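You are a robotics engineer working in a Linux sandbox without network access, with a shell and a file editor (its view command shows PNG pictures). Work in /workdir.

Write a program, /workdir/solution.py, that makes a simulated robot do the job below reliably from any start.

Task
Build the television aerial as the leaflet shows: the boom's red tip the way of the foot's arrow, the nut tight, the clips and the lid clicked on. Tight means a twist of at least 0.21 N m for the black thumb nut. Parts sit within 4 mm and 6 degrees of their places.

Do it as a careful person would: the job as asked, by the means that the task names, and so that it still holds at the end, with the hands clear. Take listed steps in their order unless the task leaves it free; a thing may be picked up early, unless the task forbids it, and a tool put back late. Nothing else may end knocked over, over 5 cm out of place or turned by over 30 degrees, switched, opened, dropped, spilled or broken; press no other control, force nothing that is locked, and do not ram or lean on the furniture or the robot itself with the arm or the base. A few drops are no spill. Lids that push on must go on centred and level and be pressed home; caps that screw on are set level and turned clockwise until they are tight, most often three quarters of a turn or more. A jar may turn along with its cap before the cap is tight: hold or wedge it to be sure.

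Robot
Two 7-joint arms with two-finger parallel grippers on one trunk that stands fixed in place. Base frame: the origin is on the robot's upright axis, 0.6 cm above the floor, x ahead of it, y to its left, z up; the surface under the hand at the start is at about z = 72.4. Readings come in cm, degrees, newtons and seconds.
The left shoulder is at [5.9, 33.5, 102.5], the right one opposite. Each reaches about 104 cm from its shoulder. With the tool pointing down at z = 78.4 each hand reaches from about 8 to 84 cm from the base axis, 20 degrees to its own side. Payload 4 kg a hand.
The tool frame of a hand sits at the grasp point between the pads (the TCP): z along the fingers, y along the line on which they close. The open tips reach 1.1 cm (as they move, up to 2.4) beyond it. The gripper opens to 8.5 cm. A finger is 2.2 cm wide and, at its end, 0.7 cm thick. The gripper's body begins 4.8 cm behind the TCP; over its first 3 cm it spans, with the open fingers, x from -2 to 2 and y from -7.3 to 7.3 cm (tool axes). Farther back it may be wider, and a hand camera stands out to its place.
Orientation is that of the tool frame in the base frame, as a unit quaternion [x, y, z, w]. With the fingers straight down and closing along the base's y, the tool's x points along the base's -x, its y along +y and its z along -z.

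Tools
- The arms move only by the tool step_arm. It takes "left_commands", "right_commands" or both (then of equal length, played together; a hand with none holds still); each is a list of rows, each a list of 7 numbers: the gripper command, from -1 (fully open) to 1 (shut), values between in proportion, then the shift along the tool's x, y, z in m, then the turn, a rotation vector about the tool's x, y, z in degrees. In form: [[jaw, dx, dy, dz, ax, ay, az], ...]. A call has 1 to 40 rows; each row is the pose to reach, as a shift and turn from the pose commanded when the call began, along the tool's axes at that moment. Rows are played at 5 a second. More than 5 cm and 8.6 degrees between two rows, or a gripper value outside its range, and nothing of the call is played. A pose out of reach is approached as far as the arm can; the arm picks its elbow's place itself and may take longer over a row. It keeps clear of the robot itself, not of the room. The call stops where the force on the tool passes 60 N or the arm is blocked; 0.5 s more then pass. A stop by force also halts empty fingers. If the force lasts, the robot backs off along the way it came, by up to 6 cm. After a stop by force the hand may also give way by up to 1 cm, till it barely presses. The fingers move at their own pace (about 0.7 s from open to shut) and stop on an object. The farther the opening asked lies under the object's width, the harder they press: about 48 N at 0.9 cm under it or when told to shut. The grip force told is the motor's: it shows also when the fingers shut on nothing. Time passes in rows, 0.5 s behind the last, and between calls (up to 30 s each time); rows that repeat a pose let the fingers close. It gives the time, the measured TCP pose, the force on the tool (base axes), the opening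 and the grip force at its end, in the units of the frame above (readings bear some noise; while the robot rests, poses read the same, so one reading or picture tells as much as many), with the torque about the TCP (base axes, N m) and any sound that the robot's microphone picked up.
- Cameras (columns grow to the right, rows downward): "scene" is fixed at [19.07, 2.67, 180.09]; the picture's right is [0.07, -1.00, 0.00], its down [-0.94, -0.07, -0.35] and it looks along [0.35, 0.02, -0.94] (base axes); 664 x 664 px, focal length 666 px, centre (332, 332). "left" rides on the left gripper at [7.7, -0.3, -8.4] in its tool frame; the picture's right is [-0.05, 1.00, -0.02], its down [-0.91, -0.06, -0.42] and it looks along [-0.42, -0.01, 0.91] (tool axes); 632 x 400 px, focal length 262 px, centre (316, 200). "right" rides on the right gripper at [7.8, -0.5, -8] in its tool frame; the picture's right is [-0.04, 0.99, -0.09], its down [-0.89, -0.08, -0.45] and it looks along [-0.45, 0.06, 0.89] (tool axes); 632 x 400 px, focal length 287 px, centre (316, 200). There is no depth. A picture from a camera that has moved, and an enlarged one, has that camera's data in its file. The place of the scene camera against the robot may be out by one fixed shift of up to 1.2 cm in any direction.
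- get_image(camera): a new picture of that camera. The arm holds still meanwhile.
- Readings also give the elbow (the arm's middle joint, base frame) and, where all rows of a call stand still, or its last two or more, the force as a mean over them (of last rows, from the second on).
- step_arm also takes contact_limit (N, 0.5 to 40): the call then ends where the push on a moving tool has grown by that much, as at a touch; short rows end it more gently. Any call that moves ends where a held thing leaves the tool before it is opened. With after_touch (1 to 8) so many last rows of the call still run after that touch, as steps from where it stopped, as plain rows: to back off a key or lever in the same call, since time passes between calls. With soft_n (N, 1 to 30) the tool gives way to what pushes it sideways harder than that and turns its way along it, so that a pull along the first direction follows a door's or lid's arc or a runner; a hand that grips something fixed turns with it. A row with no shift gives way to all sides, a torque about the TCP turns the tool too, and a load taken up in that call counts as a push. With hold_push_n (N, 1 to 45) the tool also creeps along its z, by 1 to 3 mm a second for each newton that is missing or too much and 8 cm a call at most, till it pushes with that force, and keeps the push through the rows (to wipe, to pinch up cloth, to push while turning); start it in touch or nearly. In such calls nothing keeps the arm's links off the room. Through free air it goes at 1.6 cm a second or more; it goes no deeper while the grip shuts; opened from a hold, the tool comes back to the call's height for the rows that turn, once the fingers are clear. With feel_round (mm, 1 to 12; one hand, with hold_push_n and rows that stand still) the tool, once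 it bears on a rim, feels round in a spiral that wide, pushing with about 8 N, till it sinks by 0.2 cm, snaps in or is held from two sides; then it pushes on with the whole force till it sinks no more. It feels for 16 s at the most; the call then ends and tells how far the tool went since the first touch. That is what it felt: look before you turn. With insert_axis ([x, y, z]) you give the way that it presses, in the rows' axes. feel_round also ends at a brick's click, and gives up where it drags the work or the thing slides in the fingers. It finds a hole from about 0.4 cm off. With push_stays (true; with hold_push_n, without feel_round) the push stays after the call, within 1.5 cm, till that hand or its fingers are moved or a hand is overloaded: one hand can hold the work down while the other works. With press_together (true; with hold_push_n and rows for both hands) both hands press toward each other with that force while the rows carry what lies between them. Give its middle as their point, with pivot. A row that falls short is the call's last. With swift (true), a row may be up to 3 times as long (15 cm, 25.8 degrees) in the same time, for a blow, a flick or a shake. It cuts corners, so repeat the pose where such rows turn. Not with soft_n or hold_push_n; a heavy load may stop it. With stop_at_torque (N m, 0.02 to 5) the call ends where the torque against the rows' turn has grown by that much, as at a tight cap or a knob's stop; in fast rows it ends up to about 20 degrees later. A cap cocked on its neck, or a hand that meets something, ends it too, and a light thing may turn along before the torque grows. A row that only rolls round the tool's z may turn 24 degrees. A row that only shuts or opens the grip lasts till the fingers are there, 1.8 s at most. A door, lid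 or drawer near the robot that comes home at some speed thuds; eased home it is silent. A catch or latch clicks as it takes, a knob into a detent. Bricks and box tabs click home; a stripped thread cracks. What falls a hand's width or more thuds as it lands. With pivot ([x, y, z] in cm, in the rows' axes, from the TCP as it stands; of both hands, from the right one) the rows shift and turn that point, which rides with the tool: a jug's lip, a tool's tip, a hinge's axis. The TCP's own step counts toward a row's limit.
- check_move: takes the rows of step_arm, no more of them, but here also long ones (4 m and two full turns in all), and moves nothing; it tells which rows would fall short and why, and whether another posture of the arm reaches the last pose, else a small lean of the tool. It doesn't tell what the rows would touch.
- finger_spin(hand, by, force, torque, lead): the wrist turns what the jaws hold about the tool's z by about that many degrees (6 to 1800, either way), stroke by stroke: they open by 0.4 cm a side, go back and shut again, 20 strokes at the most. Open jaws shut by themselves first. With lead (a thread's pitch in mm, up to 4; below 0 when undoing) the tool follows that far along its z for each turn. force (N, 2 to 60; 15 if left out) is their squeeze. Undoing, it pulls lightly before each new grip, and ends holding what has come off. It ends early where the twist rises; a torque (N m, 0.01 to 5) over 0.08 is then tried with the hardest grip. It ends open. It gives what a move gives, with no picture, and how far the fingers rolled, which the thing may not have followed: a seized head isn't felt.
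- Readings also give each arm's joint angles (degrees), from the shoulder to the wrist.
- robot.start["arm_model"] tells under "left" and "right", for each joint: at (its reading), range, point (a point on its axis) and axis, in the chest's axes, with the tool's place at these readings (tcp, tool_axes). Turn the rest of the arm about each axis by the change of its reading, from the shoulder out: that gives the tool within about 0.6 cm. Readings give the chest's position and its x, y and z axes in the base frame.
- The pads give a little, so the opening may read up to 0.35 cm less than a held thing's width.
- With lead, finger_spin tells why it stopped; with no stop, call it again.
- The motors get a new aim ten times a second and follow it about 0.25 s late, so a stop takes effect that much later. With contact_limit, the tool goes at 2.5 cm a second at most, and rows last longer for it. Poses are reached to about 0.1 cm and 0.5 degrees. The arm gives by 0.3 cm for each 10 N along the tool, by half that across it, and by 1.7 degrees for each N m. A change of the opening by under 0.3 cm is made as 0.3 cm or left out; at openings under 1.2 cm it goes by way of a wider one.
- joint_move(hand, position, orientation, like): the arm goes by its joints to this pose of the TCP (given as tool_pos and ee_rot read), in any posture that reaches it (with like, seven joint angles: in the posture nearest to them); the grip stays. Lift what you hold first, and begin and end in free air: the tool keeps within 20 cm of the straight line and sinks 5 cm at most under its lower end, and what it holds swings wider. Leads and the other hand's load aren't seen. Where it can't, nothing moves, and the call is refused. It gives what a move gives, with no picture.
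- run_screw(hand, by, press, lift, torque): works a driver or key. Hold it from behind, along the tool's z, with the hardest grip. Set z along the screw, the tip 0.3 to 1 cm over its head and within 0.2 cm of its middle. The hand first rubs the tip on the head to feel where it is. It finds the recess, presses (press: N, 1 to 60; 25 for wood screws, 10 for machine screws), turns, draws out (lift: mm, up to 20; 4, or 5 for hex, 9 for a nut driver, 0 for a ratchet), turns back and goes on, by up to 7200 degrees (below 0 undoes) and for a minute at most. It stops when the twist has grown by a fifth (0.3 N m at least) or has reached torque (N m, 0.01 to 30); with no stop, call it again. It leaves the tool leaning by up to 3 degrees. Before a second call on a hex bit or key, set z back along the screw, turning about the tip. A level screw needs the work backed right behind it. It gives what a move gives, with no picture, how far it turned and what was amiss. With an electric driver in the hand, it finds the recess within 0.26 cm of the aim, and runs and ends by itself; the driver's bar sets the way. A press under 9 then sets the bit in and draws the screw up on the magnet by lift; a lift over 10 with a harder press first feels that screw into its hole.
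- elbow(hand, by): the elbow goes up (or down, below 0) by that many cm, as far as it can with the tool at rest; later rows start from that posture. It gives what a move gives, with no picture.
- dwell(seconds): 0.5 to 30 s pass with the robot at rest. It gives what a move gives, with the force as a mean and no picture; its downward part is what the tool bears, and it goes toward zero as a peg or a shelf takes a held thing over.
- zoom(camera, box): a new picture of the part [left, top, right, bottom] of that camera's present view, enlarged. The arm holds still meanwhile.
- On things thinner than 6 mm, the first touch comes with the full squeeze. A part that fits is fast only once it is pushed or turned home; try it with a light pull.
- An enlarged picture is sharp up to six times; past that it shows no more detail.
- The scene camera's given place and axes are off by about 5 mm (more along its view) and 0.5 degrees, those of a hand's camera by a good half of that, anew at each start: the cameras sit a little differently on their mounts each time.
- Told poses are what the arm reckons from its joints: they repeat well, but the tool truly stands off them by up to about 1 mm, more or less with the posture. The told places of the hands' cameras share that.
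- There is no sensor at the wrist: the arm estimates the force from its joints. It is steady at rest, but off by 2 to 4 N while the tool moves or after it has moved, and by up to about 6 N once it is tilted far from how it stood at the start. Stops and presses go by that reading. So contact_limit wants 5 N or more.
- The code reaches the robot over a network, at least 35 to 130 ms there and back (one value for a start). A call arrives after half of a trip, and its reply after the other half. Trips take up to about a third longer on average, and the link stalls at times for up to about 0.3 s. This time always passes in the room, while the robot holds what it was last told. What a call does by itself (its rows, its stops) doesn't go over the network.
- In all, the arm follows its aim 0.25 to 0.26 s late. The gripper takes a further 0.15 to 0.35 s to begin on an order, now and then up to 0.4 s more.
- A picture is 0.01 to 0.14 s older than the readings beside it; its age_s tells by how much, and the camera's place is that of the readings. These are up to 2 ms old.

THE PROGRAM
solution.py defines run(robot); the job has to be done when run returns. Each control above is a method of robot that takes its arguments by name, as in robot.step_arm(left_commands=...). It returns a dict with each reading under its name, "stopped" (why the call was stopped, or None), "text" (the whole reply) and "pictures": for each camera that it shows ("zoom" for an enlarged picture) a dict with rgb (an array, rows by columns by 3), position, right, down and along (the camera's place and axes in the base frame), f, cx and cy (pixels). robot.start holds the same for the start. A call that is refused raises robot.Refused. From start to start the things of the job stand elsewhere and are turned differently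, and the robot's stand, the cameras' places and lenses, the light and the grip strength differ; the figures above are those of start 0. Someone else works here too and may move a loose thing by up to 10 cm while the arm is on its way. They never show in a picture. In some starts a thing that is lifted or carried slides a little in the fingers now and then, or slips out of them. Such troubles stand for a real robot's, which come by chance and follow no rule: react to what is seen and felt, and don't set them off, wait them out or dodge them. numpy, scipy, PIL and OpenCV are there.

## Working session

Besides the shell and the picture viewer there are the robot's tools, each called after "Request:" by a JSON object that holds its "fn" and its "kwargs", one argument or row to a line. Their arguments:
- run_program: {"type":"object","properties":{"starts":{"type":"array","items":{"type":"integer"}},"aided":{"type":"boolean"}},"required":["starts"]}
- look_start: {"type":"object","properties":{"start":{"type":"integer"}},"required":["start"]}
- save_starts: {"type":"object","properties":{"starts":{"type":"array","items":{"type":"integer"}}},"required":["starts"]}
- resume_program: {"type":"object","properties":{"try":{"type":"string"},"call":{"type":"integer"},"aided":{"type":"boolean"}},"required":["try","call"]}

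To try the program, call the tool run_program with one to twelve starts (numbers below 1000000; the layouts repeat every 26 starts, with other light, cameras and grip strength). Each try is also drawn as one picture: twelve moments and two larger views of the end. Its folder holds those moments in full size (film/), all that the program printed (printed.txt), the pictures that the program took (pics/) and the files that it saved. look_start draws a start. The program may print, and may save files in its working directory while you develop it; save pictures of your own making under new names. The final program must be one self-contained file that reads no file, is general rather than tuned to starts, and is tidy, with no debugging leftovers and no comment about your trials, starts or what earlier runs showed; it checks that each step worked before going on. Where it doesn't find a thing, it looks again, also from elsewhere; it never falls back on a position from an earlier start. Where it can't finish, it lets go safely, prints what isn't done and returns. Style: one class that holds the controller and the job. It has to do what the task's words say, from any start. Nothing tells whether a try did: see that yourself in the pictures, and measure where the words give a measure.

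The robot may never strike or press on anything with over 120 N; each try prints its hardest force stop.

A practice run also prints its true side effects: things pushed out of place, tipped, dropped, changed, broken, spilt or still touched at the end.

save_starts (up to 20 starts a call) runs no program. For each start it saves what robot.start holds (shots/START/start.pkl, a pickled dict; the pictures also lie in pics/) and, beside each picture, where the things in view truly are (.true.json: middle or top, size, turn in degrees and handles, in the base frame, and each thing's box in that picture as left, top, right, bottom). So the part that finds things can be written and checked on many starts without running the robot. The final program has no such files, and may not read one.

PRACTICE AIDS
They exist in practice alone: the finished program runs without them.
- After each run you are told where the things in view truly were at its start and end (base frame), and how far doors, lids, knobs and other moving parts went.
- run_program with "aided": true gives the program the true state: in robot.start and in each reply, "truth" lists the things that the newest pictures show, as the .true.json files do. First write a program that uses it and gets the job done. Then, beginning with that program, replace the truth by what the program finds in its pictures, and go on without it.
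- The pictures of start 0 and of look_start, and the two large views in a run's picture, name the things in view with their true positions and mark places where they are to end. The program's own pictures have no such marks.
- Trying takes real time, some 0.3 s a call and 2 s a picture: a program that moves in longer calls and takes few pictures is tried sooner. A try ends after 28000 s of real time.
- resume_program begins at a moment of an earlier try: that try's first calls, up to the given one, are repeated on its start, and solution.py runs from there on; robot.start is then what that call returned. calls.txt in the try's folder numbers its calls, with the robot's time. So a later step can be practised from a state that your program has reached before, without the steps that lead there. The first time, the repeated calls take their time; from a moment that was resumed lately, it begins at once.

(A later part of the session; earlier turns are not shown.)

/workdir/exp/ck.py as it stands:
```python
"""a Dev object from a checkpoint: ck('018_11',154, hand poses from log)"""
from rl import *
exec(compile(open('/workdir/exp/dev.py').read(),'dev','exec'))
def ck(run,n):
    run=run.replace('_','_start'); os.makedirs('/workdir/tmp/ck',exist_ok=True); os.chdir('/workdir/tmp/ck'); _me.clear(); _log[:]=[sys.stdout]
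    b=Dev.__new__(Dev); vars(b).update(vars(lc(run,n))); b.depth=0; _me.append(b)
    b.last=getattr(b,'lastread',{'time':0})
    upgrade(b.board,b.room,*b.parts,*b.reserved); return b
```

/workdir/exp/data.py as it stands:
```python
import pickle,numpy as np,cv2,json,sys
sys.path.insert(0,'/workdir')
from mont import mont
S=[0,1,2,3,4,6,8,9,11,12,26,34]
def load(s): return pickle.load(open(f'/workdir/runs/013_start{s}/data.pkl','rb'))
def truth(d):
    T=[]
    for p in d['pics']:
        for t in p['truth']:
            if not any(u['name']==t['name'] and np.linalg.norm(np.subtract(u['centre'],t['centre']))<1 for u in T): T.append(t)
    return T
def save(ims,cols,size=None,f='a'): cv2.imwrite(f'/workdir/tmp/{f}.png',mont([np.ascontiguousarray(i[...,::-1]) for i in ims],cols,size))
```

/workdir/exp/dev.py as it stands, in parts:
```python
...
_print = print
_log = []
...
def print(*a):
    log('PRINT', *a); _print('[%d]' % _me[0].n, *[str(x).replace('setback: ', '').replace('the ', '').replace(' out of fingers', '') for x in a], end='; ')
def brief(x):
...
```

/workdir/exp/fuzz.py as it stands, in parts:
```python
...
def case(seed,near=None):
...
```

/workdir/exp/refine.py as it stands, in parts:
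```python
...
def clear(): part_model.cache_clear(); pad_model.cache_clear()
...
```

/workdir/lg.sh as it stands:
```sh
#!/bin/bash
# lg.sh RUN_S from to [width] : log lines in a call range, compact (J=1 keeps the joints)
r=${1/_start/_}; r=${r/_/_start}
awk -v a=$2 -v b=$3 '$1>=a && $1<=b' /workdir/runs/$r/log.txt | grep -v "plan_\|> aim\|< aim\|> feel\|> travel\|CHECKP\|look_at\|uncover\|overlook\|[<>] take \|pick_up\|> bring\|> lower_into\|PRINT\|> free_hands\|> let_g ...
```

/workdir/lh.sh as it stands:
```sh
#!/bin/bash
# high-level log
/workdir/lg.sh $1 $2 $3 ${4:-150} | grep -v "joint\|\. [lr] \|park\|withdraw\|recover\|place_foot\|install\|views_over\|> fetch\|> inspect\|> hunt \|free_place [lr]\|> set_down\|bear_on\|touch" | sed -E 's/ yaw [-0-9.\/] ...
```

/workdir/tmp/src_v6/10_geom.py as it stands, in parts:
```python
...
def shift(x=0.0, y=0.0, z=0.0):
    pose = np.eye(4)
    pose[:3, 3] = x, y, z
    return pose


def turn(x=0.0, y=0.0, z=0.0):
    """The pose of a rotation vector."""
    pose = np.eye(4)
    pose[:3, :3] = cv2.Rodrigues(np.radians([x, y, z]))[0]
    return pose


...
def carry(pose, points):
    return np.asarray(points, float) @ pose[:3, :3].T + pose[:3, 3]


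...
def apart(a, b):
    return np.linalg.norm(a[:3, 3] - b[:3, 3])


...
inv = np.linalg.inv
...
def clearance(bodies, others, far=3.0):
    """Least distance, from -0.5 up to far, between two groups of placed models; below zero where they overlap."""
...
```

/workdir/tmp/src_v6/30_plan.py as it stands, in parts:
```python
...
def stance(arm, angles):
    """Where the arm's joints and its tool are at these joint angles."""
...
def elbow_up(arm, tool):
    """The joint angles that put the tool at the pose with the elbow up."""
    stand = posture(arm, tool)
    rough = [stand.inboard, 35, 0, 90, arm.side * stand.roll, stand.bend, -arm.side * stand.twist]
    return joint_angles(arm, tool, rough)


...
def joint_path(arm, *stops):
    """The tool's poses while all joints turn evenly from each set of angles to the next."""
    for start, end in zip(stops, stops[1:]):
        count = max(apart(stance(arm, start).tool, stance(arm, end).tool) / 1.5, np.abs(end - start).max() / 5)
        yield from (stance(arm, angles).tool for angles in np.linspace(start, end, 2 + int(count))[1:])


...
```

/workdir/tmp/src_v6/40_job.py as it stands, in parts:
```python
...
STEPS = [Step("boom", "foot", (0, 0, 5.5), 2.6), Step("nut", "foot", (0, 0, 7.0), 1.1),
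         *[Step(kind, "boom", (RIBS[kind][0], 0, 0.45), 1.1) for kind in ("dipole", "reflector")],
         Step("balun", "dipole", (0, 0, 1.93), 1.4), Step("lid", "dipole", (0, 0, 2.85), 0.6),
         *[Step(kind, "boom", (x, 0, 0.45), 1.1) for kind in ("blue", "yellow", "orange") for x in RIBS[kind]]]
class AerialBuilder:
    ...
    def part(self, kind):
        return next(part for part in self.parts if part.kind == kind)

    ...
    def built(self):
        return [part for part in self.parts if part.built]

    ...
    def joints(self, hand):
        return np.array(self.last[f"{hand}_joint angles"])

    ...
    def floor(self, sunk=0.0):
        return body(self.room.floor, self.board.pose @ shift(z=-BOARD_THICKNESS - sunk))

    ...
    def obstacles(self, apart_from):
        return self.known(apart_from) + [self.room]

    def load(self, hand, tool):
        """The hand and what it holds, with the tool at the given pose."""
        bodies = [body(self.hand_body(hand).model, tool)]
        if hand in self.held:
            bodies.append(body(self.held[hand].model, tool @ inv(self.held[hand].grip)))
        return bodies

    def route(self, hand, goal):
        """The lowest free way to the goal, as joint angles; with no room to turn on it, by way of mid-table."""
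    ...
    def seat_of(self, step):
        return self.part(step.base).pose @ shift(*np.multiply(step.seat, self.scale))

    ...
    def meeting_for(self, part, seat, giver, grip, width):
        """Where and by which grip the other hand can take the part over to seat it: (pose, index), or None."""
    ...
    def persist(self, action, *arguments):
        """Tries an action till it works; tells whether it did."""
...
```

```bash
cd /workdir && ./lg.sh 032_77 660 770 170 | grep -v "joint" | head -80
```

```text
660 . l 6 T(42.57 7.35 90.15 y-1 l-0,0) F [2.5,-2.4,0.8] w 0.0 g 41.5 
660 < press left
660 > check_seated left yellowP(42.53 7.30 78.61 y89.0 t1.0) yellow@4.4 0.40
661 . l 2 T(42.57 7.35 90.14 y-1 l-0,0) F [2.7,-2.4,0.9] w 8.53 g 0.0 
663 refit_aerial sc 0.83 n1231 mv [ 0.03 0.05 -0.03] 0.3 [ERR [-0.03 0.06 -0.06] yaw 88.6/89.0 tilt 0.4/0 z [78.0,79.9]]
663 refit boomP(42.46 3.18 77.95 y88.6 t0.4) True sc 0.90 n216 mv [ 0. -0. 0.] 0.0 ERR [-0.03 0.06 -0.06] yaw 88.6/89.0 tilt 0.4/0 z [78.0,79.9]
663 refit yellowP(42.56 7.33 78.50 y89.1 t0.7) True sc 0.81 n202 mv [-0.01 -0.05 0.1 ] 0.9 ERR [-0.03 0.04 0.02] yaw 89.1/89.0 tilt 0.7/0 z [78.5,81.4]
663 > install yellow@8.8
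663 > place_foot
663 > fetch yellow P(42.66 11.59 78.41 y88.6 t0.4)
665 > inspect right yellowP(60.20 -29.62 74.44 y166.6 t90.6)
667 refit yellowP(60.20 -29.59 74.44 y166.2 t90.7) sc 0.83 ERR [0.01 0.05 0.12] yaw 166.2/167.0 tilt 90.7/90 z [73.5,75.1] sc 0.83 n272 mv [ 0. 0.02 -0. ] 0.4
667 > close_on right yellowP(60.20 -29.59 74.44 y166.2 t90.7) 10502 1.50
668 . r 2 T(58.83 -24.95 82.87 y77 l1,-0) F [-0.3,-1.6,0.0] w 2.19 g 0.2 
669 . r 17 {6.0} T(59.09 -24.99 76.37 y76 l0,-0) F [-0.2,-2.4,1.6] w 2.19 g 0.1 
670 . r 2 T(59.09 -24.99 76.36 y76 l0,-0) F [-0.2,-2.4,1.7] w 0.73 g 53.5 
671 . r 11 {10.0} T(59.05 -24.99 80.33 y76 l0,-0) F [-0.3,-1.4,-2.2] w 0.73 g 53.8 
671 > hand_over right P(42.66 11.59 78.41 y88.6 t0.4)
677 refit_held yellowP(59.31 -3.15 80.68 y90.7 t45.1) sc 0.77 n184 mv [-0.1 0.07 -0.12] 0.5 sc 0.78 n194 mv [-0.1 0.06 -0.12] 1.0 ERR [-0.09 -0.04 -0.02] yaw 90.7/-90.0 t
677 > close_on left yellowP(59.31 -3.15 80.68 y90.7 t45.1) 39 1.60
678 . l 2 T(59.42 4.27 88.26 y0 l0,-45) F [0.4,-4.5,-0.8] w 3.13 g 0.0 
679 . l 17 {6.0} T(59.23 -0.27 83.61 y1 l0,-45) F [4.1,-3.7,-0.3] w 3.13 g 0.0 
680 . l 2 T(59.24 -0.27 83.61 y1 l0,-45) F [2.2,-5.2,-2.5] w 1.57 g 53.4 
681 . r 2 T(63.59 -2.99 83.77 y0 l-0,45) F [-2.3,-1.6,-1.1] w 2.48 g 0.0 
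682 . r 6 T(63.65 -7.59 88.41 y0 l-0,45) F [-1.7,-1.2,-1.8] w 2.48 g 0.1 
683 < hand_over left
683 < fetch left cpu 1.2
683 > seat left yellow@8.8
685 DROP yellowP(54.95 -2.04 87.40 y89.0 t38.4)
686 . l 4 T(49.17 5.73 91.00 y0 l-4,-38) F [1.6,-4.7,-1.5] w 2.27 g 0.1 [heard: thud]
687 . l 2 T(49.15 5.72 90.90 y0 l-4,-38) F [1.7,-4.0,-1.9] w 0.0 g 43.2 
687 RAISE the yellow slipped out of the fingers
687 > recover
687 > withdraw
688 . l 5 T(49.44 8.83 94.88 y0 l-3,-38) F [3.7,-3.3,-1.7] w 0.0 g 43.2 
688 > hunt yellowP(48.97 3.18 87.67 y89.0 t38.4)
688 > views_over [48.97 3.18 87.67]
690 . l 2 T(47.96 -3.85 103.51 y0 l15,0) F [-0.8,-1.6,-0.6] w 8.53 g 0.1 
707 < views_over [view view view]
707 find yellow [695,701,707] None yellowP(48.14 -2.85 74.95 y-142.1 t90.2) ERR [-0.08 0.17 0.05] yaw -142.1/39.0 tilt 90.2/90 z [74.1,75.6] cpu 1
707 > install yellow@8.8
707 > place_foot
707 > fetch yellow P(42.66 11.59 78.41 y88.6 t0.4)
707 > move_aside yellowP(48.14 -2.85 74.95 y-142.1 t90.2)
708 > inspect left yellowP(48.14 -2.85 74.95 y-142.1 t90.2)
710 refit yellowP(48.16 -3.01 74.98 y-142.0 t90.4) sc 0.86 ERR [-0.06 0.01 0.07] yaw -142.0/39.0 tilt 90.4/90 z [74.1,75.6] sc 0.86 n285 mv [ 0.02 -0.15 0.03] 0.5
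710 > close_on left yellowP(48.16 -3.01 74.98 y-142.0 t90.4) 107 1.50
711 . l 2 T(52.90 0.68 80.53 y-142 l-40,-30) F [2.5,-3.0,-0.1] w 3.81 g 0.1 
712 . l 17 {6.0} T(48.87 -2.44 76.33 y-142 l-40,-31) F [4.4,-3.9,0.9] w 3.81 g 0.1 
713 . l 2 T(48.87 -2.45 76.43 y-142 l-40,-30) F [2.7,-3.6,2.8] w 2.24 g 54.2 
714 . l 11 {10.0} T(48.93 -2.33 77.59 y-142 l-40,-31) F [4.8,-3.5,-3.7] w 2.24 g 53.6 STOP row 6: touch 
715 . l 5 T(48.83 -2.58 76.43 y-142 l-40,-30) F [3.6,-3.3,1.2] w 2.24 g 53.8 
716 . l 2 T(48.83 -2.56 76.39 y-142 l-40,-30) F [3.5,-3.6,0.5] w 3.43 g 0.0 
717 . l 6 T(52.79 0.48 80.59 y-142 l-40,-30) F [1.8,-4.5,-2.4] w 3.43 g 0.1 
717 RAISE the yellow is caught
717 > recover
717 > withdraw
718 . l 5 T(55.79 2.78 83.78 y-142 l-40,-31) F [2.6,-3.9,-1.7] w 3.43 g 0.0 
718 > install yellow@8.8
718 > place_foot
718 > fetch yellow P(42.66 11.59 78.41 y88.6 t0.4)
718 > draw_aerial_from yellowP(48.11 -3.13 74.99 y-142.2 t90.1)
718 > carry_foot P(42.93 29.10 72.83 y88.9 t0.2)
720 > inspect left nutP(42.40 3.10 79.39 y88.9 t0.8)
721 . l 2 T(42.55 3.12 88.83 y-76 l-1,-0) F [3.8,-2.1,0.3] w 8.53 g 0.0 
723 refit nutP(42.31 2.98 79.45 y88.9 t0.7) sc 0.85 ERR [-0.08 -0.02 0.01] yaw 88.9/-10.0 tilt 0.7/0 z [79.5,81.2] sc 0.85 n144 mv [-0.1 -0.12 0.05] 0.6 sc 0.57 n196 mv [
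723 refit yellowP(48.03 -3.17 75.02 y-141.6 t90.1) True sc 0.75 n56 mv [-0.08 -0.04 0.03] 0.7 ERR [-0.09 0.04 0.11] yaw -141.6/40.0 tilt 90.1/90 z [74.1,75.6]
723 > close_on left nutP(42.31 2.98 79.45 y88.9 t0.7) 327 1.50
724 . l 2 T(42.55 3.12 88.83 y-76 l-1,-0) F [3.6,-2.3,0.3] w 4.16 g 0.1 
725 . l 17 {6.0} T(42.34 3.00 82.27 y-76 l-0,0) F [1.0,-5.0,1.6] w 4.16 g 0.1 
726 . l 2 T(42.32 3.00 82.36 y-76 l-0,0) F [0.4,-4.1,0.5] w 2.65 g 53.7 
727 . l 30 T(42.79 28.98 83.67 y-76 l-1,0) F [1.2,-5.2,-16.3] w 2.65 g 53.3 
728 . l 12 {8.0} T(42.82 29.00 82.40 y-76 l-1,0) F [2.1,-3.6,-13.6] w 2.65 g 53.4 STOP row 9: touch 
729 . l 2 T(42.83 29.00 82.41 y-76 l-1,0) F [0.0,-1.6,0.1] w 3.92 g 0.1 
730 . l 6 T(42.91 28.94 88.95 y-76 l-1,0) F [2.0,-1.4,-1.5] w 3.92 g 0.0 
731 . l 2 T(42.91 28.96 88.91 y-76 l-1,0) F [2.6,-0.4,-1.2] w 8.53 g 0.0 
733 refit_aerial sc 0.83 n1215 mv [-0.11 -0.15 -0.02] 0.2 [ERR [-0.03 0.01 -0.02] yaw 88.7/89.0 tilt 0.4/0 z [78.0,79.9]]
733 > move_aside yellowP(48.03 -3.17 75.02 y-141.6 t90.1)
735 > inspect right yellowP(48.03 -3.17 75.02 y-141.6 t90.1)
736 . r 2 T(47.92 -6.69 83.15 y-52 l-0,1) F [0.5,-2.0,2.4] w 8.53 g 0.0 
```

```bash
cd /workdir/exp && cat > t1.py <<'EOF'
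from ck import *
from ck import _print,_log
import lib
b=ck('032_38',683); _log[:]=[open('/dev/null','w')]
hand='right'; arm=b.arms[hand]; part=b.held[hand]
others=b.obstacles(b.held[hand])+[b.board,b.floor()]
pose,index=b.meeting_for(part,b.seat_of(STEPS[-1]),hand,part.grip,part.width)
goal=pose@part.grip; _print(brief(goal),brief(pose),b.joints(hand),elbow_up(arm,goal))
C=lib.clearance; JP=lib.joint_path; last=[None]
def jp(arm,*stops):
    _print('path',[brief(stance(arm,s).tool) for s in stops[:3]])
    for p in JP(arm,*stops): last[0]=p; yield p
def cl(A,B,far=3.):
    r=C(A,B,far)
    if r<far and last[0] is not None and far<3: _print('   blocked',brief(last[0]),round(far,2),[(getattr(o,'kind','-'),i,round(float(C([l],[o])),2)) for i,l in enumerate(A) for o in B if C([l],[o])<far])
    return r
lib.clearance=cl; lib.joint_path=jp
try: _print(b.route(hand,goal))
except RuntimeError as e: _print(e)
EOF
OMP_NUM_THREADS=1 python3 t1.py | cut -c1-170 | head -60; cd ..; ./lh.sh 032_77 733 900 150 | head -20
```

```text
T(60.23 -6.07 84.46 y-0 l-0,45) P(55.88 -5.61 80.67 y81.5 t45.0) [ 42.4  64.5  -1.4  46.7  -9.4  76.8 -49.8] [  5.2   50.95   0.    85.19 -57.77  56.36  33.95]
path ['T(48.35 14.11 79.11 y-9 l-13,2)', 'T(48.35 14.11 79.11 y-9 l-13,2)']
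path ['T(48.35 14.11 79.11 y-9 l-13,2)', 'T(48.35 14.11 97.50 y-9 l-13,2)']
   blocked T(48.52 14.32 80.49 y-10 l-13,2) -0.13 [('boom', 1, -0.5), ('orange', 1, -0.4)]
path ['T(48.35 14.11 79.11 y-9 l-13,2)', 'T(49.23 13.95 83.01 y-9 l-13,2)']
   blocked T(48.67 14.08 80.40 y-9 l-13,2) -0.16 [('boom', 1, -0.5), ('orange', 1, -0.31)]
path ['T(48.35 14.11 79.11 y-9 l-13,2)', 'T(52.35 14.11 79.11 y-9 l-13,2)']
path ['T(52.35 14.11 79.11 y-9 l-13,2)', 'T(51.10 13.01 96.90 y-9 l-13,2)']
   blocked T(52.40 14.20 80.59 y-10 l-13,2) 0.44 [('boom', 1, 0.39), ('orange', 1, -0.05)]
path ['T(48.35 14.11 79.11 y-9 l-13,2)', 'T(48.35 18.11 79.11 y-9 l-13,2)']
   blocked T(48.35 18.11 79.11 y-9 l-13,2) -0.16 [('orange', 0, -0.22)]
path ['T(48.35 14.11 79.11 y-9 l-13,2)', 'T(44.35 14.11 79.11 y-9 l-13,2)']
   blocked T(47.04 14.18 79.11 y-9 l-13,2) -0.16 [('orange', 0, -0.38)]
path ['T(48.35 14.11 79.11 y-9 l-13,2)', 'T(48.35 10.11 79.11 y-9 l-13,2)']
   blocked T(48.42 12.80 79.11 y-9 l-13,2) -0.16 [('yellow', 0, -0.27)]
path ['T(48.35 14.11 79.11 y-9 l-13,2)', 'T(50.12 13.79 86.91 y-9 l-13,2)']
   blocked T(48.71 14.14 80.39 y-9 l-13,2) -0.16 [('boom', 1, -0.5), ('orange', 1, -0.3)]
path ['T(48.35 14.11 79.11 y-9 l-13,2)', 'T(54.45 12.65 77.04 y-10 l-16,-0)']
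path ['T(54.45 12.65 77.04 y-10 l-16,-0)', 'T(51.17 9.97 96.07 y-10 l-16,-0)']
   blocked T(54.07 12.35 81.54 y-10 l-16,-0) 0.74 [('orange', 1, 0.56)]
path ['T(48.35 14.11 79.11 y-9 l-13,2)', 'T(48.35 22.11 79.11 y-9 l-13,2)']
path ['T(48.35 22.11 79.11 y-9 l-13,2)', 'T(45.57 19.02 96.07 y-9 l-13,2)']
   blocked T(48.22 21.98 80.57 y-9 l-13,2) 1.01 [('boom', 1, -0.27)]
path ['T(48.35 14.11 79.11 y-9 l-13,2)', 'T(40.35 14.11 79.11 y-9 l-13,2)']
   blocked T(47.07 14.28 79.11 y-9 l-13,2) -0.16 [('orange', 0, -0.28)]
path ['T(48.35 14.11 79.11 y-9 l-13,2)', 'T(48.35 6.11 79.11 y-9 l-13,2)']
   blocked T(48.50 12.83 79.11 y-10 l-13,2) -0.16 [('yellow', 0, -0.19)]
path ['T(48.35 14.11 79.11 y-9 l-13,2)', 'T(51.00 13.62 90.80 y-9 l-13,2)']
   blocked T(48.81 14.22 80.53 y-9 l-13,2) -0.16 [('boom', 1, -0.5), ('orange', 1, -0.44)]
path ['T(48.35 14.11 79.11 y-9 l-13,2)', 'T(50.50 6.68 71.30 y-11 l-27,-9)']
   blocked T(50.44 10.89 74.57 y-10 l-21,-4) -0.16 [('-', 0, -0.5), ('foot', 1, -0.5), ('-', 1, -0.5)]
path ['T(48.35 14.11 79.11 y-9 l-13,2)', 'T(40.62 16.99 70.95 y-11 l-24,-12)']
   blocked T(47.15 15.54 77.25 y-10 l-16,-0) -0.16 [('orange', 0, -0.42)]
path ['T(48.35 14.11 79.11 y-9 l-13,2)', 'T(36.34 14.10 79.11 y-9 l-13,2)']
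   blocked T(47.08 14.37 79.11 y-9 l-13,2) -0.16 [('orange', 0, -0.21)]
path ['T(48.35 14.11 79.11 y-9 l-13,2)', 'T(48.35 2.10 79.11 y-9 l-13,2)']
path ['T(48.35 14.11 79.11 y-9 l-13,2)', 'T(51.89 13.46 94.70 y-9 l-13,2)']
   blocked T(48.91 14.36 80.48 y-9 l-13,2) -0.16 [('boom', 1, -0.5), ('orange', 1, -0.39)]
path ['T(48.35 14.11 79.11 y-9 l-13,2)', 'T(52.10 5.28 70.89 y-11 l-26,-8)']
   blocked T(51.00 11.12 75.30 y-10 l-19,-2) -0.16 [('foot', 1, -0.5)]
path ['T(48.35 14.11 79.11 y-9 l-13,2)', 'T(39.43 18.55 70.43 y-11 l-23,-11)']
   blocked T(46.93 15.93 77.17 y-10 l-16,-0) -0.16 [('orange', 0, -0.5)]
path ['T(48.35 14.11 79.11 y-9 l-13,2)', 'T(32.35 14.11 79.11 y-9 l-13,2)']
   blocked T(42.67 15.13 79.10 y-9 l-13,2) -0.16 [('boom', 0, -0.18), ('orange', 0, -0.45)]
path ['T(48.35 14.11 79.11 y-9 l-13,2)', 'T(48.35 -1.89 79.11 y-9 l-13,2)']
   blocked T(48.95 1.08 79.09 y-10 l-13,2) -0.16 [('foot', 1, -0.5)]
path ['T(60.23 -6.07 84.46 y-0 l-0,45)', 'T(60.23 -6.07 84.46 y-0 l-0,45)']
path ['T(60.23 -6.07 84.46 y-0 l-0,45)', 'T(60.23 -6.07 97.50 y-0 l-0,45)']
path ['T(48.35 14.11 79.11 y-9 l-13,2)', 'T(48.35 14.11 79.11 y-9 l-13,2)', 'T(60.23 -6.07 84.46 y-0 l-0,45)']
   blocked T(49.23 12.16 79.32 y-6 l-16,7) 0.17 [('boom', 1, -0.36)]
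path ['T(48.35 14.11 79.11 y-9 l-13,2)', 'T(48.35 14.11 84.46 y-9 l-13,2)', 'T(60.23 -6.07 84.46 y-0 l-0,45)']
   blocked T(48.38 14.14 80.44 y-9 l-13,2) -0.16 [('boom', 1, -0.5), ('orange', 1, -0.34)]
path ['T(48.35 14.11 79.11 y-9 l-13,2)', 'T(48.35 14.11 87.46 y-9 l-13,2)', 'T(60.23 -6.07 87.46 y-0 l-0,45)']
   blocked T(48.40 14.17 80.49 y-9 l-13,2) -0.16 [('boom', 1, -0.5), ('orange', 1, -0.39)]
path ['T(48.35 14.11 79.11 y-9 l-13,2)', 'T(48.35 14.11 90.46 y-9 l-13,2)', 'T(60.23 -6.07 90.46 y-0 l-0,45)']
   blocked T(48.43 14.21 80.51 y-9 l-13,2) -0.15 [('boom', 1, -0.5), ('orange', 1, -0.42)]
path ['T(48.35 14.11 79.11 y-9 l-13,2)', 'T(48.35 14.11 93.46 y-9 l-13,2)', 'T(60.23 -6.07 93.46 y-0 l-0,45)']
   blocked T(48.46 14.25 80.52 y-9 l-13,2) -0.14 [('boom', 1, -0.5), ('orange', 1, -0.43)]
path ['T(48.35 14.11 79.11 y-9 l-13,2)', 'T(48.35 14.11 96.46 y-9 l-13,2)', 'T(60.23 -6.07 96.46 y-0 l-0,45)']
   blocked T(48.50 14.30 80.52 y-10 l-13,2) -0.13 [('boom', 1, -0.5), ('orange', 1, -0.43)]
733 refit_aerial sc 0.83 n1215
733 > move_aside yellowP(48.03 -3.17 75.02 y-141.6 t90.1)
738 refit yellowP(47.96 -3.11 75.05 y-141.6 t90.0) sc 0.32 ERR [ -0.76 -26. 0.15] sc 0.32 n288
738 RAISE the yellow isnt where it was
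757 find yellow [745,751,757] None yellowP(48.56 22.96 74.92 y-140.3 t89.6) ERR [-0.14 0.05 0.03] cpu 23
757 > move_aside yellowP(48.56 22.96 74.92 y-140.3 t89.6)
761 refit yellowP(48.74 22.99 74.96 y-140.8 t90.9) sc 0.85 ERR [0.03 0.09 0.04] sc 0.85 n284
761 RAISE no way to grip the yellow
762 > move_aside yellowP(48.74 22.99 74.96 y-140.8 t90.9)
765 refit yellowP(48.75 23.01 74.99 y-140.7 t91.2) sc 0.85 ERR [0.05 0.11 0.06] sc 0.85 n288
765 RAISE no way to grip the yellow
766 > move_aside yellowP(48.75 23.01 74.99 y-140.7 t91.2)
769 refit yellowP(48.74 23.01 74.99 y-140.7 t91.2) sc 0.86 ERR [0.04 0.11 0.06] sc 0.86 n290
769 RAISE no way to grip the yellow
770 > move_aside yellowP(48.74 23.01 74.99 y-140.7 t91.2)
773 refit yellowP(48.74 23.04 74.98 y-140.7 t91.2) sc 0.85 ERR [0.04 0.14 0.05] sc 0.85 n290
773 RAISE no way to grip the yellow
774 > move_aside yellowP(48.74 23.04 74.98 y-140.7 t91.2)
777 refit yellowP(48.74 23.03 74.97 y-140.7 t91.3) sc 0.86 ERR [0.03 0.13 0.04] sc 0.86 n288
777 RAISE no way to grip the yellow
```

```bash
cd /workdir/exp && cat dry.py fuzz.py; cat edge.py | head -40; sed -n '/^def joint_angles/,/^def elbow_up/p;/^def raised/,/^$/p;/^def joint_path/,/^$/p' ../src/30_plan.py; cat drop.py drop2.py
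```

```text
"""dry run of the planner on a fake robot"""
from lib import *
import os; os.makedirs('/workdir/tmp/dry',exist_ok=True)
exec(compile(open('/workdir/exp/dev.py').read(),'dev','exec'))
class Fake:
    class Refused(Exception): pass
    def __init__(s,last): s.start=dict(last); s.l=s.start; s.t=0
    def step_arm(s,left_commands=None,right_commands=None,**k):
        h='left' if left_commands else 'right'; rows=np.array(left_commands or right_commands); b=s.b
        prev=np.eye(4)
        for r in rows:
            P=shift(*r[1:4]*100)@turn(*r[4:]); a=turn_of(inv(prev)@P)
            assert apart(P,prev)<=5 and np.linalg.norm(a)<=(24 if np.abs(a[:2]).max()<1e-4 else 8.6),(apart(P,prev),a)
            prev=P
            st=posture(b.arms[h],b.pose(h)@P)
            if abs(st.twist)>172 or st.reach>73 or st.reach<25 or st.bend>116: log('LIMIT',st); s.lim=getattr(s,'lim',0)+1
        assert len(rows)<=40
        P=b.pose(h)@P; l=dict(b.last); l[h+'_tool_pos']=list(P[:3,3]); l[h+'_ee_rot']=list(Rotation.from_matrix(P[:3,:3]).as_quat())
        w=(1-rows[-1,0])/2*8.5; l[h+'_width']=round(max(w,b.held[h].width if h in b.held else getattr(b,'gw',0)),2)
        l[h+'_joint angles']=list(joint_angles(b.arms[h],P,l[h+'_joint angles']))
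        s.t+=len(rows)/5+.7; l.update(time=s.t,text='',stopped=None); return l
    def joint_move(s,hand,position,orientation,like):
        l=dict(s.b.last); s.t+=.8+np.abs(np.subtract(like,l[hand+'_joint angles'])).max()/20
        assert np.abs(like).max()<175 and 2<like[3]<145 and abs(like[5])<117,like
        l.update({hand+'_tool_pos':position,hand+'_ee_rot':orientation,hand+'_joint angles':like},time=s.t,text='',stopped=None); return l
    def finger_spin(s,**k): s.t+=100; return dict(s.b.last,stopped='torque asked for')
    def dwell(s,seconds): s.t+=seconds; return dict(s.b.last)
class Dry(Dev):
    def close_views(s,*a,**k): return []
    def refit(s,*a,**k): return True
    def inspect(s,h,p): s.jaws(h,WIDE_OPEN)
    def refit_held(s,*a,**k): return True
    def refit_aerial(s,*a,**k): return True
    def checkpoint(s,t): pass
    def close_on(s,h,t,i,*a):
        s.gw=grips(t.kind,s.scale).widths[i]
        try: return super().close_on(h,t,i,*a)
        finally: s.gw=0
    def bear_on(s,*a,**k): s.clicks+=1
def setup(s):
    os.makedirs(f'/workdir/tmp/dry/{s}',exist_ok=True); os.chdir(f'/workdir/tmp/dry/{s}'); _log.clear(); _me.clear()
    st=pickle.load(open(f'/workdir/tmp/st{s}.pkl','rb')); r=Fake(st['last']); b=Dry(r); r.b=b
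    vars(b).update({k:v for k,v in st.items() if k in('board','site','scale','room')}); b.truth=None; b.skip=3
    b.parts=[SimpleNamespace(**vars(t),known=True,doubted=False,clicks=np.inf,presses=0) for t in st['things']]
    b.board.model=make_model([box(*b.board.half+.3,(-BOARD_THICKNESS,0))],pitch=1.0)
    upgrade(b.board,b.room,*b.parts); return r,b
for s in map(int,sys.argv[1:] if __name__=='__main__' else []):
    r,b=setup(s)
    t=time.time()
    try: b.build()
    except Exception: _print(traceback.format_exc()[-900:])
    _print(s,'stage',b.stage,'calls',b.n,'t %.0f cpu %.0f'%(r.t,time.time()-t),'lim',getattr(r,'lim',0),flush=True)
"""planner fuzz: a part is dropped somewhere on its way. fuzz.py from to [near]"""
from dry import *
from builtins import print
import dry, lib
SETS=list(range(100,126))
def case(seed,near=None):
    g=np.random.default_rng(seed); s=SETS[g.integers(len(SETS))]; r,b=setup(s); k=int(g.choice([0,1,1,2,2,3,4,4,5,5,6,7,8,9,10,11]))
    os.makedirs(f'/workdir/tmp/dry/f{seed%2}',exist_ok=True); os.chdir(f'/workdir/tmp/dry/f{seed%2}')
    b.scale=float(g.choice([.925,.925,1.09,b.scale]))
    for q in b.parts: q.model=part_model(q.kind,b.scale)
    foot=b.part('foot'); foot.pose=b.site; foot.built=True
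    for st in STEPS[:k]:
        p=next(p for p in b.parts if p.kind==st.kind and not p.built); p.pose=b.seat_of(st); p.built=True
    st=STEPS[k]; p=next(p for p in b.parts if p.kind==st.kind and not p.built); seat=b.seat_of(st); start=p.pose
    b.parts=[q for q in b.parts if q is p or q.built or q.kind!=p.kind and clearance([q],[b.building_room(8)])>0]
    u=g.random(); near=g.random()<.5 if near is None else near
    for _ in range(999):
        ways=resting_ways(p.kind,True); w=int(g.integers(len(ways))); R=turn(z=g.uniform(0,360) if p.kind!='boom' else 90+g.normal()*15)@ways[w][0]
        uu=1 if near else g.random()
        c=start[:3,3]*(1-uu)+seat[:3,3]*uu+g.normal(size=3)*3; P=shift(*c)@R@shift(*-p.model.middle); pts=carry(P,p.model.points)
        z=max(ground_level(b.board,q) for q in pts); onfoot=(np.abs(carry(inv(b.site),c)[:2])<np.array([8.4,5.4])*b.scale).all()
        if onfoot: z=b.site[2,3]+1.2*b.scale
        p.pose=shift(z=z-pts[:,2].min())@P
        if clearance([p],b.obstacles(p))>-.05: break
    return r,b,p,st,f'{seed} set{s} s{b.scale} {brief(st)} way{w} at {carry(inv(b.site),c)[:2].round(1)} yaw {wrap(heading(R[:3,1])-90):.0f} foot{int(onfoot)}'
if __name__=='__main__':
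    out=[]; lib.print=out.append
    for seed in (range(int(sys.argv[1]),int(sys.argv[2]),2) if sys.argv[1]!='-' else map(int,sys.argv[2:])):
        r,b,p,st,d=case(seed); out.clear(); b.skip=0; t=time.time(); lib.TRIES=4
        ok=b.persist(b.install,st)
        print('OK  ' if ok else 'FAIL',d,'cpu %.0f'%(time.time()-t),'lim',getattr(r,'lim',0),len(out),list(dict.fromkeys(o[9:] for o in out)),flush=True)
"""planner fuzz: a part lies at the board's edges. edge.py from to"""
from dry import *
from builtins import print
import dry, lib
from scipy.optimize import minimize
def settle(b,model,x,y,yaw,rest):
    h=b.board.half; P=model.points; th=thickness(model)
    ax=np.flatnonzero(th>0)
    if len(ax):
        P=np.vstack([P]+[P[ax]+d*model.tangents[ax] for d in (-.2,.2)]); th=np.r_[th,th[ax],th[ax]]
    def pose(a): return shift(x,y)@turn(z=yaw)@turn(x=a[0])@turn(y=a[1])@rest@shift(*-model.middle)
    def lift(a):
        Q=carry(pose(a),P)
        g=np.where((np.abs(Q[:,:2])<h).all(1),0,np.where((Q[:,0]<0)&(np.abs(Q[:,1])<h[1]+4),-.8,-1.3))
        return (g+th-Q[:,2]).max()
    a=minimize(lift,[0,0],method='Nelder-Mead',options=dict(initial_simplex=[[0,0],[2,0],[0,3]])).x
    return b.board.pose@shift(z=lift(a))@pose(a)
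def case(seed):
    g=np.random.default_rng(seed); s=100+int(g.integers(26)); r,b=setup(s); k=int(g.choice([1,2,3,3,3,4,5,6,7,8,9,10,11]))
    os.makedirs(f'/workdir/tmp/dry/f{seed%2}',exist_ok=True); os.chdir(f'/workdir/tmp/dry/f{seed%2}')
    foot=b.part('foot'); foot.pose=b.site; foot.built=True
    for st in STEPS[:k]:
        p=next(p for p in b.parts if p.kind==st.kind and not p.built); p.pose=b.seat_of(st); p.built=True
    st=STEPS[k]; p=next(p for p in b.parts if p.kind==st.kind and not p.built); h=b.board.half
    b.parts=[q for q in b.parts if q is p or q.built or q.kind!=p.kind and clearance([q],[b.building_room(8)])>0]
    for _ in range(999):
        side=1 if p.kind in ('reflector','dipole','lid','balun') else -1
        if g.random()<.65: x,y=g.uniform(-h[0],h[0]+2),side*(h[1]+g.uniform(-3,7 if side<0 else 3))
        else: x,y=h[0]+g.uniform(-4,3),side*g.uniform(20,h[1])
        yaw=90+g.normal()*20 if p.kind in ('reflector','dipole') else g.uniform(0,360)
        rest=turn(y=g.choice([0,90,-90,90,-90,180])) if p.kind in ROD_LENGTH else turn()
        p.pose=settle(b,p.model,x,y,yaw,rest)
        if clearance([p],b.obstacles(p))>-.05: break
    return r,b,p,st,f'{seed} set{s} {brief(st)} at {x-h[0]:.1f} {side*(abs(y)-h[1]):.1f} yaw {yaw:.0f} {brief(p.pose)}'
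if __name__=='__main__':
    out=[]; lib.print=out.append; import collections; c=collections.Counter()
    for seed in (range(int(sys.argv[1]),int(sys.argv[2]),2) if sys.argv[1]!='-' else map(int,sys.argv[2:])):
        r,b,p,st,d=case(seed); out.clear(); b.skip=0; t=time.time(); lib.TRIES=5
        ok=b.persist(b.install,st); c[len(out)]+=1
        if len(out)>2 or getattr(r,'lim',0): print('OK  ' if ok else 'FAIL',d,'cpu %.0f'%(time.time()-t),'lim',getattr(r,'lim',0),len(out),list(dict.fromkeys(o[9:] for o in out)),flush=True)
def joint_angles(arm, tool, like):
    """The joint angles near the given ones that put the tool at the pose; the upper arm's roll is kept."""
    angles, free = np.array(like, float), [0, 1, 3, 4, 5, 6]
    for _ in range(40):
        now = stance(arm, angles)
        miss = np.r_[(tool - now.tool)[:3, 3], 0.5 * turn_of(tool @ inv(now.tool))]
        if np.linalg.norm(miss) < 0.01:
            break
        effects = np.c_[np.radians(np.cross(now.axes, now.tool[:3, 3] - now.points)), 0.5 * now.axes][free]
        step = np.linalg.solve(effects @ effects.T + 1e-4 * np.eye(6), effects @ miss)
        angles[free] += step / max(1.0, np.abs(step).max() / 15)
    return np.clip(angles, *arm.limits)


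def elbow_up(arm, tool):
def raised(arm, angles, height):
    """The joint angles with the tool taken up to that height, and drawn in where the arm is too short for it."""
    tool = stance(arm, angles).tool
    if tool[2, 3] > height - 0.2:
        return angles
    tool[2, 3] = height
    stand = posture(arm, tool)
    excess = max(stand.reach - (arm.upper + arm.fore - 0.6), 0)
    return joint_angles(arm, shift(*-excess * unit(stand.out)) @ tool, angles)

def joint_path(arm, *stops):
    """The tool's poses while all joints turn evenly from each set of angles to the next."""
    for start, end in zip(stops, stops[1:]):
        count = max(apart(stance(arm, start).tool, stance(arm, end).tool) / 1.5, np.abs(end - start).max() / 5)
        yield from (stance(arm, angles).tool for angles in np.linspace(start, end, 2 + int(count))[1:])



# practice only: let go of carried parts on purpose, to exercise the recovery
DROP_KINDS = None
DROP_RATE = 1.0
_swing = Dev.swing
def _dropping(s, hand, angles):
    if not hasattr(s, 'rng'): s.rng = np.random.default_rng(int(abs(s.arms['left'].tool[0, 3]) * 1e4) + DROP_SEED)
    p = s.held.get(hand)
    if p is not None and not getattr(p, 'dropped', 0) and (DROP_KINDS is None or p.kind in DROP_KINDS):
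        a, b = s.pose(hand), stance(s.arms[hand], angles).tool
        if s.rng.random() < DROP_RATE * (apart(a, b) / 130 + 0.02):
            p.dropped = 1; u = s.rng.random() * 0.9
            _swing(s, hand, s.joints(hand) + u * (angles - s.joints(hand)))
            v = (inv(s.pose(hand)) @ b)[:3, 3]; v = unit(v) * min(np.linalg.norm(v) / 5, 2.0)
            w = s.rng.normal(size=3); w = unit(w) * s.rng.choice([0, 4, 7]) * (p.kind in ('nut', 'lid', 'balun'))
            log('DROP', brief(p)); s.opening[hand] = s.width(hand) + 0.8
            s.play(hand, np.outer(np.arange(1, 5), np.r_[v, w])); s.jaws(hand, 0.0)
    return _swing(s, hand, angles)
Dev.swing = _dropping
DROP_SEED = 1
DROP_SEED = 2
DROP_RATE = 0.6
_look = Dev.look_at_seat
def _near(s, hand, step):
    p = s.held.get(hand)
    if p is not None and not getattr(p, 'dropped', 0) and s.rng.random() < 0.22:
        p.dropped = 1; d = s.rng.normal(size=2) * s.rng.choice([0.3, 1.5, 3.0])
        s.follow(hand, [shift(z=2.0) @ s.pose(hand), shift(*d, 2.0) @ s.pose(hand)], 1.0)
        log('DROP', brief(p)); s.jaws(hand, s.width(hand) + 0.8); s.jaws(hand, 0.0)
    return _look(s, hand, step)
Dev.look_at_seat = _near
_follow = Dev.follow
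def _foot(s, hand, path, *a, **k):
    p = s.held.get(hand)
    if p is not None and p.kind == 'foot' and len(path) > 5 and not getattr(p, 'dropped', 0) and s.rng.random() < 0.4:
        p.dropped = 1; _follow(s, hand, path[:int(s.rng.integers(2, len(path)))], *a, **k)
        log('DROP', brief(p)); s.jaws(hand, s.width(hand) + 0.8); _follow(s, hand, [shift(z=6.5) @ s.pose(hand)]); s.jaws(hand, 0.0)
    return _follow(s, hand, path, *a, **k)
Dev.follow = _foot
```

```bash
cd /workdir/exp && cat > under.py <<'EOF'
"""planner fuzz: a part lies under the aerial; counts model collisions of the load. under.py from to"""
from fuzz import *
import fuzz, collections
def watch(r,b,p,st):
    r.hits=[]
    def chk(h,P):
        if b.held.get(h) is p:
            L=b.load(h,P)
            if apart(L[1].pose,b.seat_of(st))>3.5 and clearance(L,b.built(),0)<-.35: r.hits.append(b.n)
    sa,jm=r.step_arm,r.joint_move
    def step_arm(left_commands=None,right_commands=None,**k):
        h='left' if left_commands else 'right'
        for row in np.array(left_commands or right_commands): chk(h,b.pose(h)@shift(*row[1:4]*100)@turn(*row[4:]))
        return sa(left_commands,right_commands,**k)
    def joint_move(hand,position,orientation,like):
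        for P in joint_path(b.arms[hand],b.joints(hand),np.array(like)): chk(hand,P)
        return jm(hand,position,orientation,like)
    r.step_arm,r.joint_move=step_arm,joint_move
    cf=b.carry_foot
    def carry_foot(*a):
        f=b.part('foot'); rel=inv(f.pose)@p.pose; on=(np.abs(carry(rel,p.model.middle)[:2])<np.array([8.4,5.4])*b.scale).all()
        cf(*a)
        if on: p.pose=f.pose@rel
    b.carry_foot=carry_foot
out=[]; lib.print=out.append; C=collections.Counter()
for seed in (range(int(sys.argv[1]),int(sys.argv[2]),2) if sys.argv[1]!='-' else map(int,sys.argv[2:])):
    r,b,p,st,d=case(seed,True); out.clear(); b.skip=0; t=time.time(); lib.TRIES=6; watch(r,b,p,st)
    ok=b.persist(b.install,st); C[ok,bool(r.hits)]+=1
    if not ok or r.hits or getattr(r,'lim',0): print('OK  ' if ok else 'FAIL',d,'cpu %.0f'%(time.time()-t),'lim',getattr(r,'lim',0),'hits',sorted(set(r.hits))[:3],len(out),list(dict.fromkeys(o[9:28] for o in out)),flush=True)
print('ok,hit',dict(C))
EOF
export OMP_NUM_THREADS=1; (timeout 560 python3 under.py 1000 1160 > ../tmp/u0.txt 2>&1 &) ; timeout 560 python3 under.py 1001 1160 > ../tmp/u1.txt 2>&1; sleep 10; cat ../tmp/u0.txt ../tmp/u1.txt | cut -c1-190
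```

```text
OK   1006 set113 s0.925 reflector@-18.5 way1 at [-12.6  -1.6] yaw 86 foot0 cpu 7 lim 0 hits [6, 7] 0 []
OK   1016 set116 s0.938 dipole@-12.8 way0 at [-16.5   2.2] yaw -108 foot0 cpu 1 lim 0 hits [6] 0 []
FAIL 1026 set116 s1.09 nut@0 way1 at [-2.5 -2.1] yaw 13 foot1 cpu 37 lim 0 hits [] 6 ['no way to grip the ']
OK   1030 set109 s1.09 dipole@-12.8 way0 at [-10.8  -6.7] yaw -153 foot0 cpu 1 lim 0 hits [6] 0 []
OK   1032 set111 s1.09 orange@13.2 way0 at [17.4 -3.8] yaw -103 foot0 cpu 2 lim 0 hits [5] 0 []
OK   1034 set115 s0.938 orange@17.6 way0 at [16.7 -3.2] yaw -29 foot0 cpu 15 lim 0 hits [5] 0 []
OK   1036 set109 s0.925 dipole@-12.8 way2 at [-14.2  -2.4] yaw -120 foot0 cpu 1 lim 0 hits [5, 6] 0 []
OK   1038 set111 s0.925 reflector@-18.5 way0 at [-14.8   1.1] yaw 138 foot0 cpu 32 lim 0 hits [6] 0 []
OK   1042 set119 s0.925 reflector@-18.5 way1 at [-14.3   1.6] yaw -91 foot0 cpu 11 lim 0 hits [6] 0 []
OK   1048 set118 s0.93 blue@-3.4 way1 at [-7.7 -1.2] yaw 139 foot1 cpu 24 lim 0 hits [6, 7] 0 []
OK   1052 set116 s0.925 dipole@-12.8 way0 at [-11.1   5.3] yaw 65 foot0 cpu 1 lim 0 hits [6] 0 []
OK   1062 set122 s1.09 blue@-7.6 way0 at [-7.2 -1.9] yaw 128 foot1 cpu 32 lim 0 hits [6] 0 []
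OK   1068 set102 s0.992 yellow@8.8 way2 at [ 7.9 -1.2] yaw -174 foot1 cpu 15 lim 0 hits [7] 0 []
OK   1080 set115 s0.938 orange@13.2 way2 at [ 7.5 -5.1] yaw 171 foot1 cpu 3 lim 0 hits [5, 6] 0 []
OK   1082 set115 s0.925 blue@-3.4 way2 at [3.1 1.9] yaw -65 foot1 cpu 10 lim 0 hits [6] 0 []
OK   1084 set105 s1.035 yellow@8.8 way0 at [11.5 -0.8] yaw 13 foot0 cpu 110 lim 0 hits [9] 2 ['no way to grip the ']
OK   1094 set118 s0.93 blue@-3.4 way2 at [-7.2 -0.6] yaw 78 foot1 cpu 20 lim 0 hits [6, 7, 8] 0 []
OK   1003 set107 s1.09 dipole@-12.8 way2 at [-13.5  -5.2] yaw -105 foot0 cpu 2 lim 0 hits [5] 0 []
OK   1007 set101 s1.09 nut@0 way0 at [ 5.8 -1.2] yaw -69 foot1 cpu 2 lim 0 hits [5, 6] 0 []
OK   1011 set107 s0.925 dipole@-12.8 way2 at [-7.4 -0.2] yaw 55 foot1 cpu 2 lim 0 hits [6] 0 []
OK   1013 set103 s0.925 yellow@4.4 way0 at [ 7.7 -1.8] yaw 161 foot1 cpu 26 lim 0 hits [5] 0 []
OK   1019 set108 s0.925 dipole@-12.8 way1 at [-10.1   2.1] yaw -62 foot0 cpu 1 lim 0 hits [5, 6] 0 []
OK   1025 set119 s1.09 yellow@8.8 way0 at [6.6 0.3] yaw -142 foot1 cpu 19 lim 0 hits [5, 6] 0 []
OK   1033 set115 s0.925 yellow@8.8 way0 at [6.  0.1] yaw 65 foot1 cpu 17 lim 0 hits [5] 0 []
OK   1043 set117 s0.925 nut@0 way0 at [2.5 0.7] yaw -48 foot1 cpu 2 lim 0 hits [5] 0 []
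OK   1045 set118 s0.925 yellow@8.8 way0 at [ 7.1 -0.2] yaw -159 foot1 cpu 61 lim 0 hits [7] 1 ['no way to grip the ']
OK   1049 set124 s0.988 dipole@-12.8 way2 at [-11.3  -2.4] yaw -97 foot0 cpu 1 lim 0 hits [5, 6] 0 []
OK   1051 set102 s0.925 yellow@4.4 way2 at [6.9 1.6] yaw -48 foot1 cpu 19 lim 0 hits [6] 0 []
OK   1053 set107 s1.09 yellow@8.8 way0 at [11.7  2.4] yaw 50 foot0 cpu 16 lim 0 hits [5] 0 []
OK   1055 set111 s0.925 yellow@4.4 way0 at [10.6  0.4] yaw 144 foot0 cpu 21 lim 0 hits [5, 6] 0 []
OK   1071 set118 s0.925 dipole@-12.8 way0 at [-9.8  2.9] yaw -60 foot0 cpu 1 lim 0 hits [6] 0 []
FAIL 1085 set114 s0.925 yellow@8.8 way1 at [7.4 0.2] yaw -176 foot1 cpu 60 lim 0 hits [] 6 ['no way to grip the ', 'no free place for t']
```

```bash
cd /workdir && sed -n '/^def effort/,/^def raised/p;/^def paced/,/^$/p;/^def feasible/,/^$/p' src/*.py | head -70; sed -n 1,20p src/30_plan.py
```

```text
def effort(arm, tools, most_lean=42.0):
    """What each of the tool poses costs the arm; infinite where it, or its stand-off, is out of reach."""
    stand = posture(arm, tools)
    lean = np.degrees(np.arccos(np.clip(-tools[..., 2, 2], -1, 1)))
    reaches = np.array([stand.reach, np.linalg.norm(stand.out - STAND_OFF * tools[..., :3, 2], axis=-1)])
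    cost = ((lean / 25) ** 2 + (stand.twist / 140) ** 4 + (stand.inboard / 60) ** 2
            + np.maximum(stand.reach - 62, 0) / 10 + np.maximum(22 - stand.bend, 0) / 15)
    possible = ((lean < most_lean) & (np.abs(stand.twist) < 160) & (np.abs(stand.roll) < 125) & (stand.bend > 12)
                & (stand.bend < 108) & (reaches.min(0) > 27) & (reaches.max(0) < arm.upper + arm.fore - 1.5)
                & (stand.inboard < 72))
    return np.where(possible, cost, np.inf)


def feasible(costs):
def feasible(costs):
    """The indices of the finite costs, the least first."""
    """The indices of the finite costs, the least first."""
    return np.argsort(costs)[:np.isfinite(costs).sum()]
    return np.argsort(costs)[:np.isfinite(costs).sum()]



def raised(arm, angles, height):
def paced(path, stride):
    """One pose a row along the path, easing in and out."""
    path = np.array(path)
    turns = Rotation.from_matrix(path[:, :3, :3])
    rows = np.maximum(np.linalg.norm(np.diff(path[:, :3, 3], axis=0), axis=1) / stride,
                      np.degrees((turns[1:] * turns[:-1].inv()).magnitude()) / 8.0)
    marks = np.r_[0, np.cumsum(rows + 1e-6)]
    speeds = np.r_[0.4, np.ones(int(marks[-1] + 0.2)), 0.6, 0.3] if marks[-1] > 1 else np.ones(1)
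    at = np.minimum(np.cumsum(speeds) / speeds.sum(), 1) * marks[-1]
    poses = np.tile(np.eye(4), (len(at), 1, 1))
    poses[:, :3, :3] = Slerp(marks, turns)(at).as_matrix()
    poses[:, :3, 3] = np.transpose([np.interp(at, marks, path[:, axis, 3]) for axis in range(3)])
    return poses

# ---------------------------------------------------------------- reach, paths and grips

SIDE_OF = {"left": 1, "right": -1}
OTHER = {"left": "right", "right": "left"}
WIDE_OPEN = 8.5
STAND_OFF = 6.5  # how far short of a grip the hand stops to look
FIRM = 1.0  # a narrower grip pinches a wire, round which the part can roll


def arm_of(start, hand):
    """An arm's joint axes as they stand at the start, its shoulder and the lengths of its links."""
    told, chest = start["arm_model"][hand], shift(*start["chest position"])
    chest[:3, :3] = np.transpose(start["chest axes"])
    tool = shift(*told["tcp"])
    tool[:3, :3] = Rotation.from_matrix(np.transpose(told["tool_axes"])).as_matrix()
    points, tool = carry(chest, told["point"]), chest @ tool
    upper, fore, wrist = np.linalg.norm(np.diff([*points[1::2], tool[:3, 3]], axis=0), axis=1)
    return SimpleNamespace(points=points, axes=unit(told["axis"] @ chest[:3, :3].T), angles=np.array(told["at"]),
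                           limits=np.transpose(told["range"]) + [[4], [-4]], tool=tool, shoulder=points[1],
                           upper=upper, fore=fore, wrist=wrist, side=SIDE_OF[hand])
```

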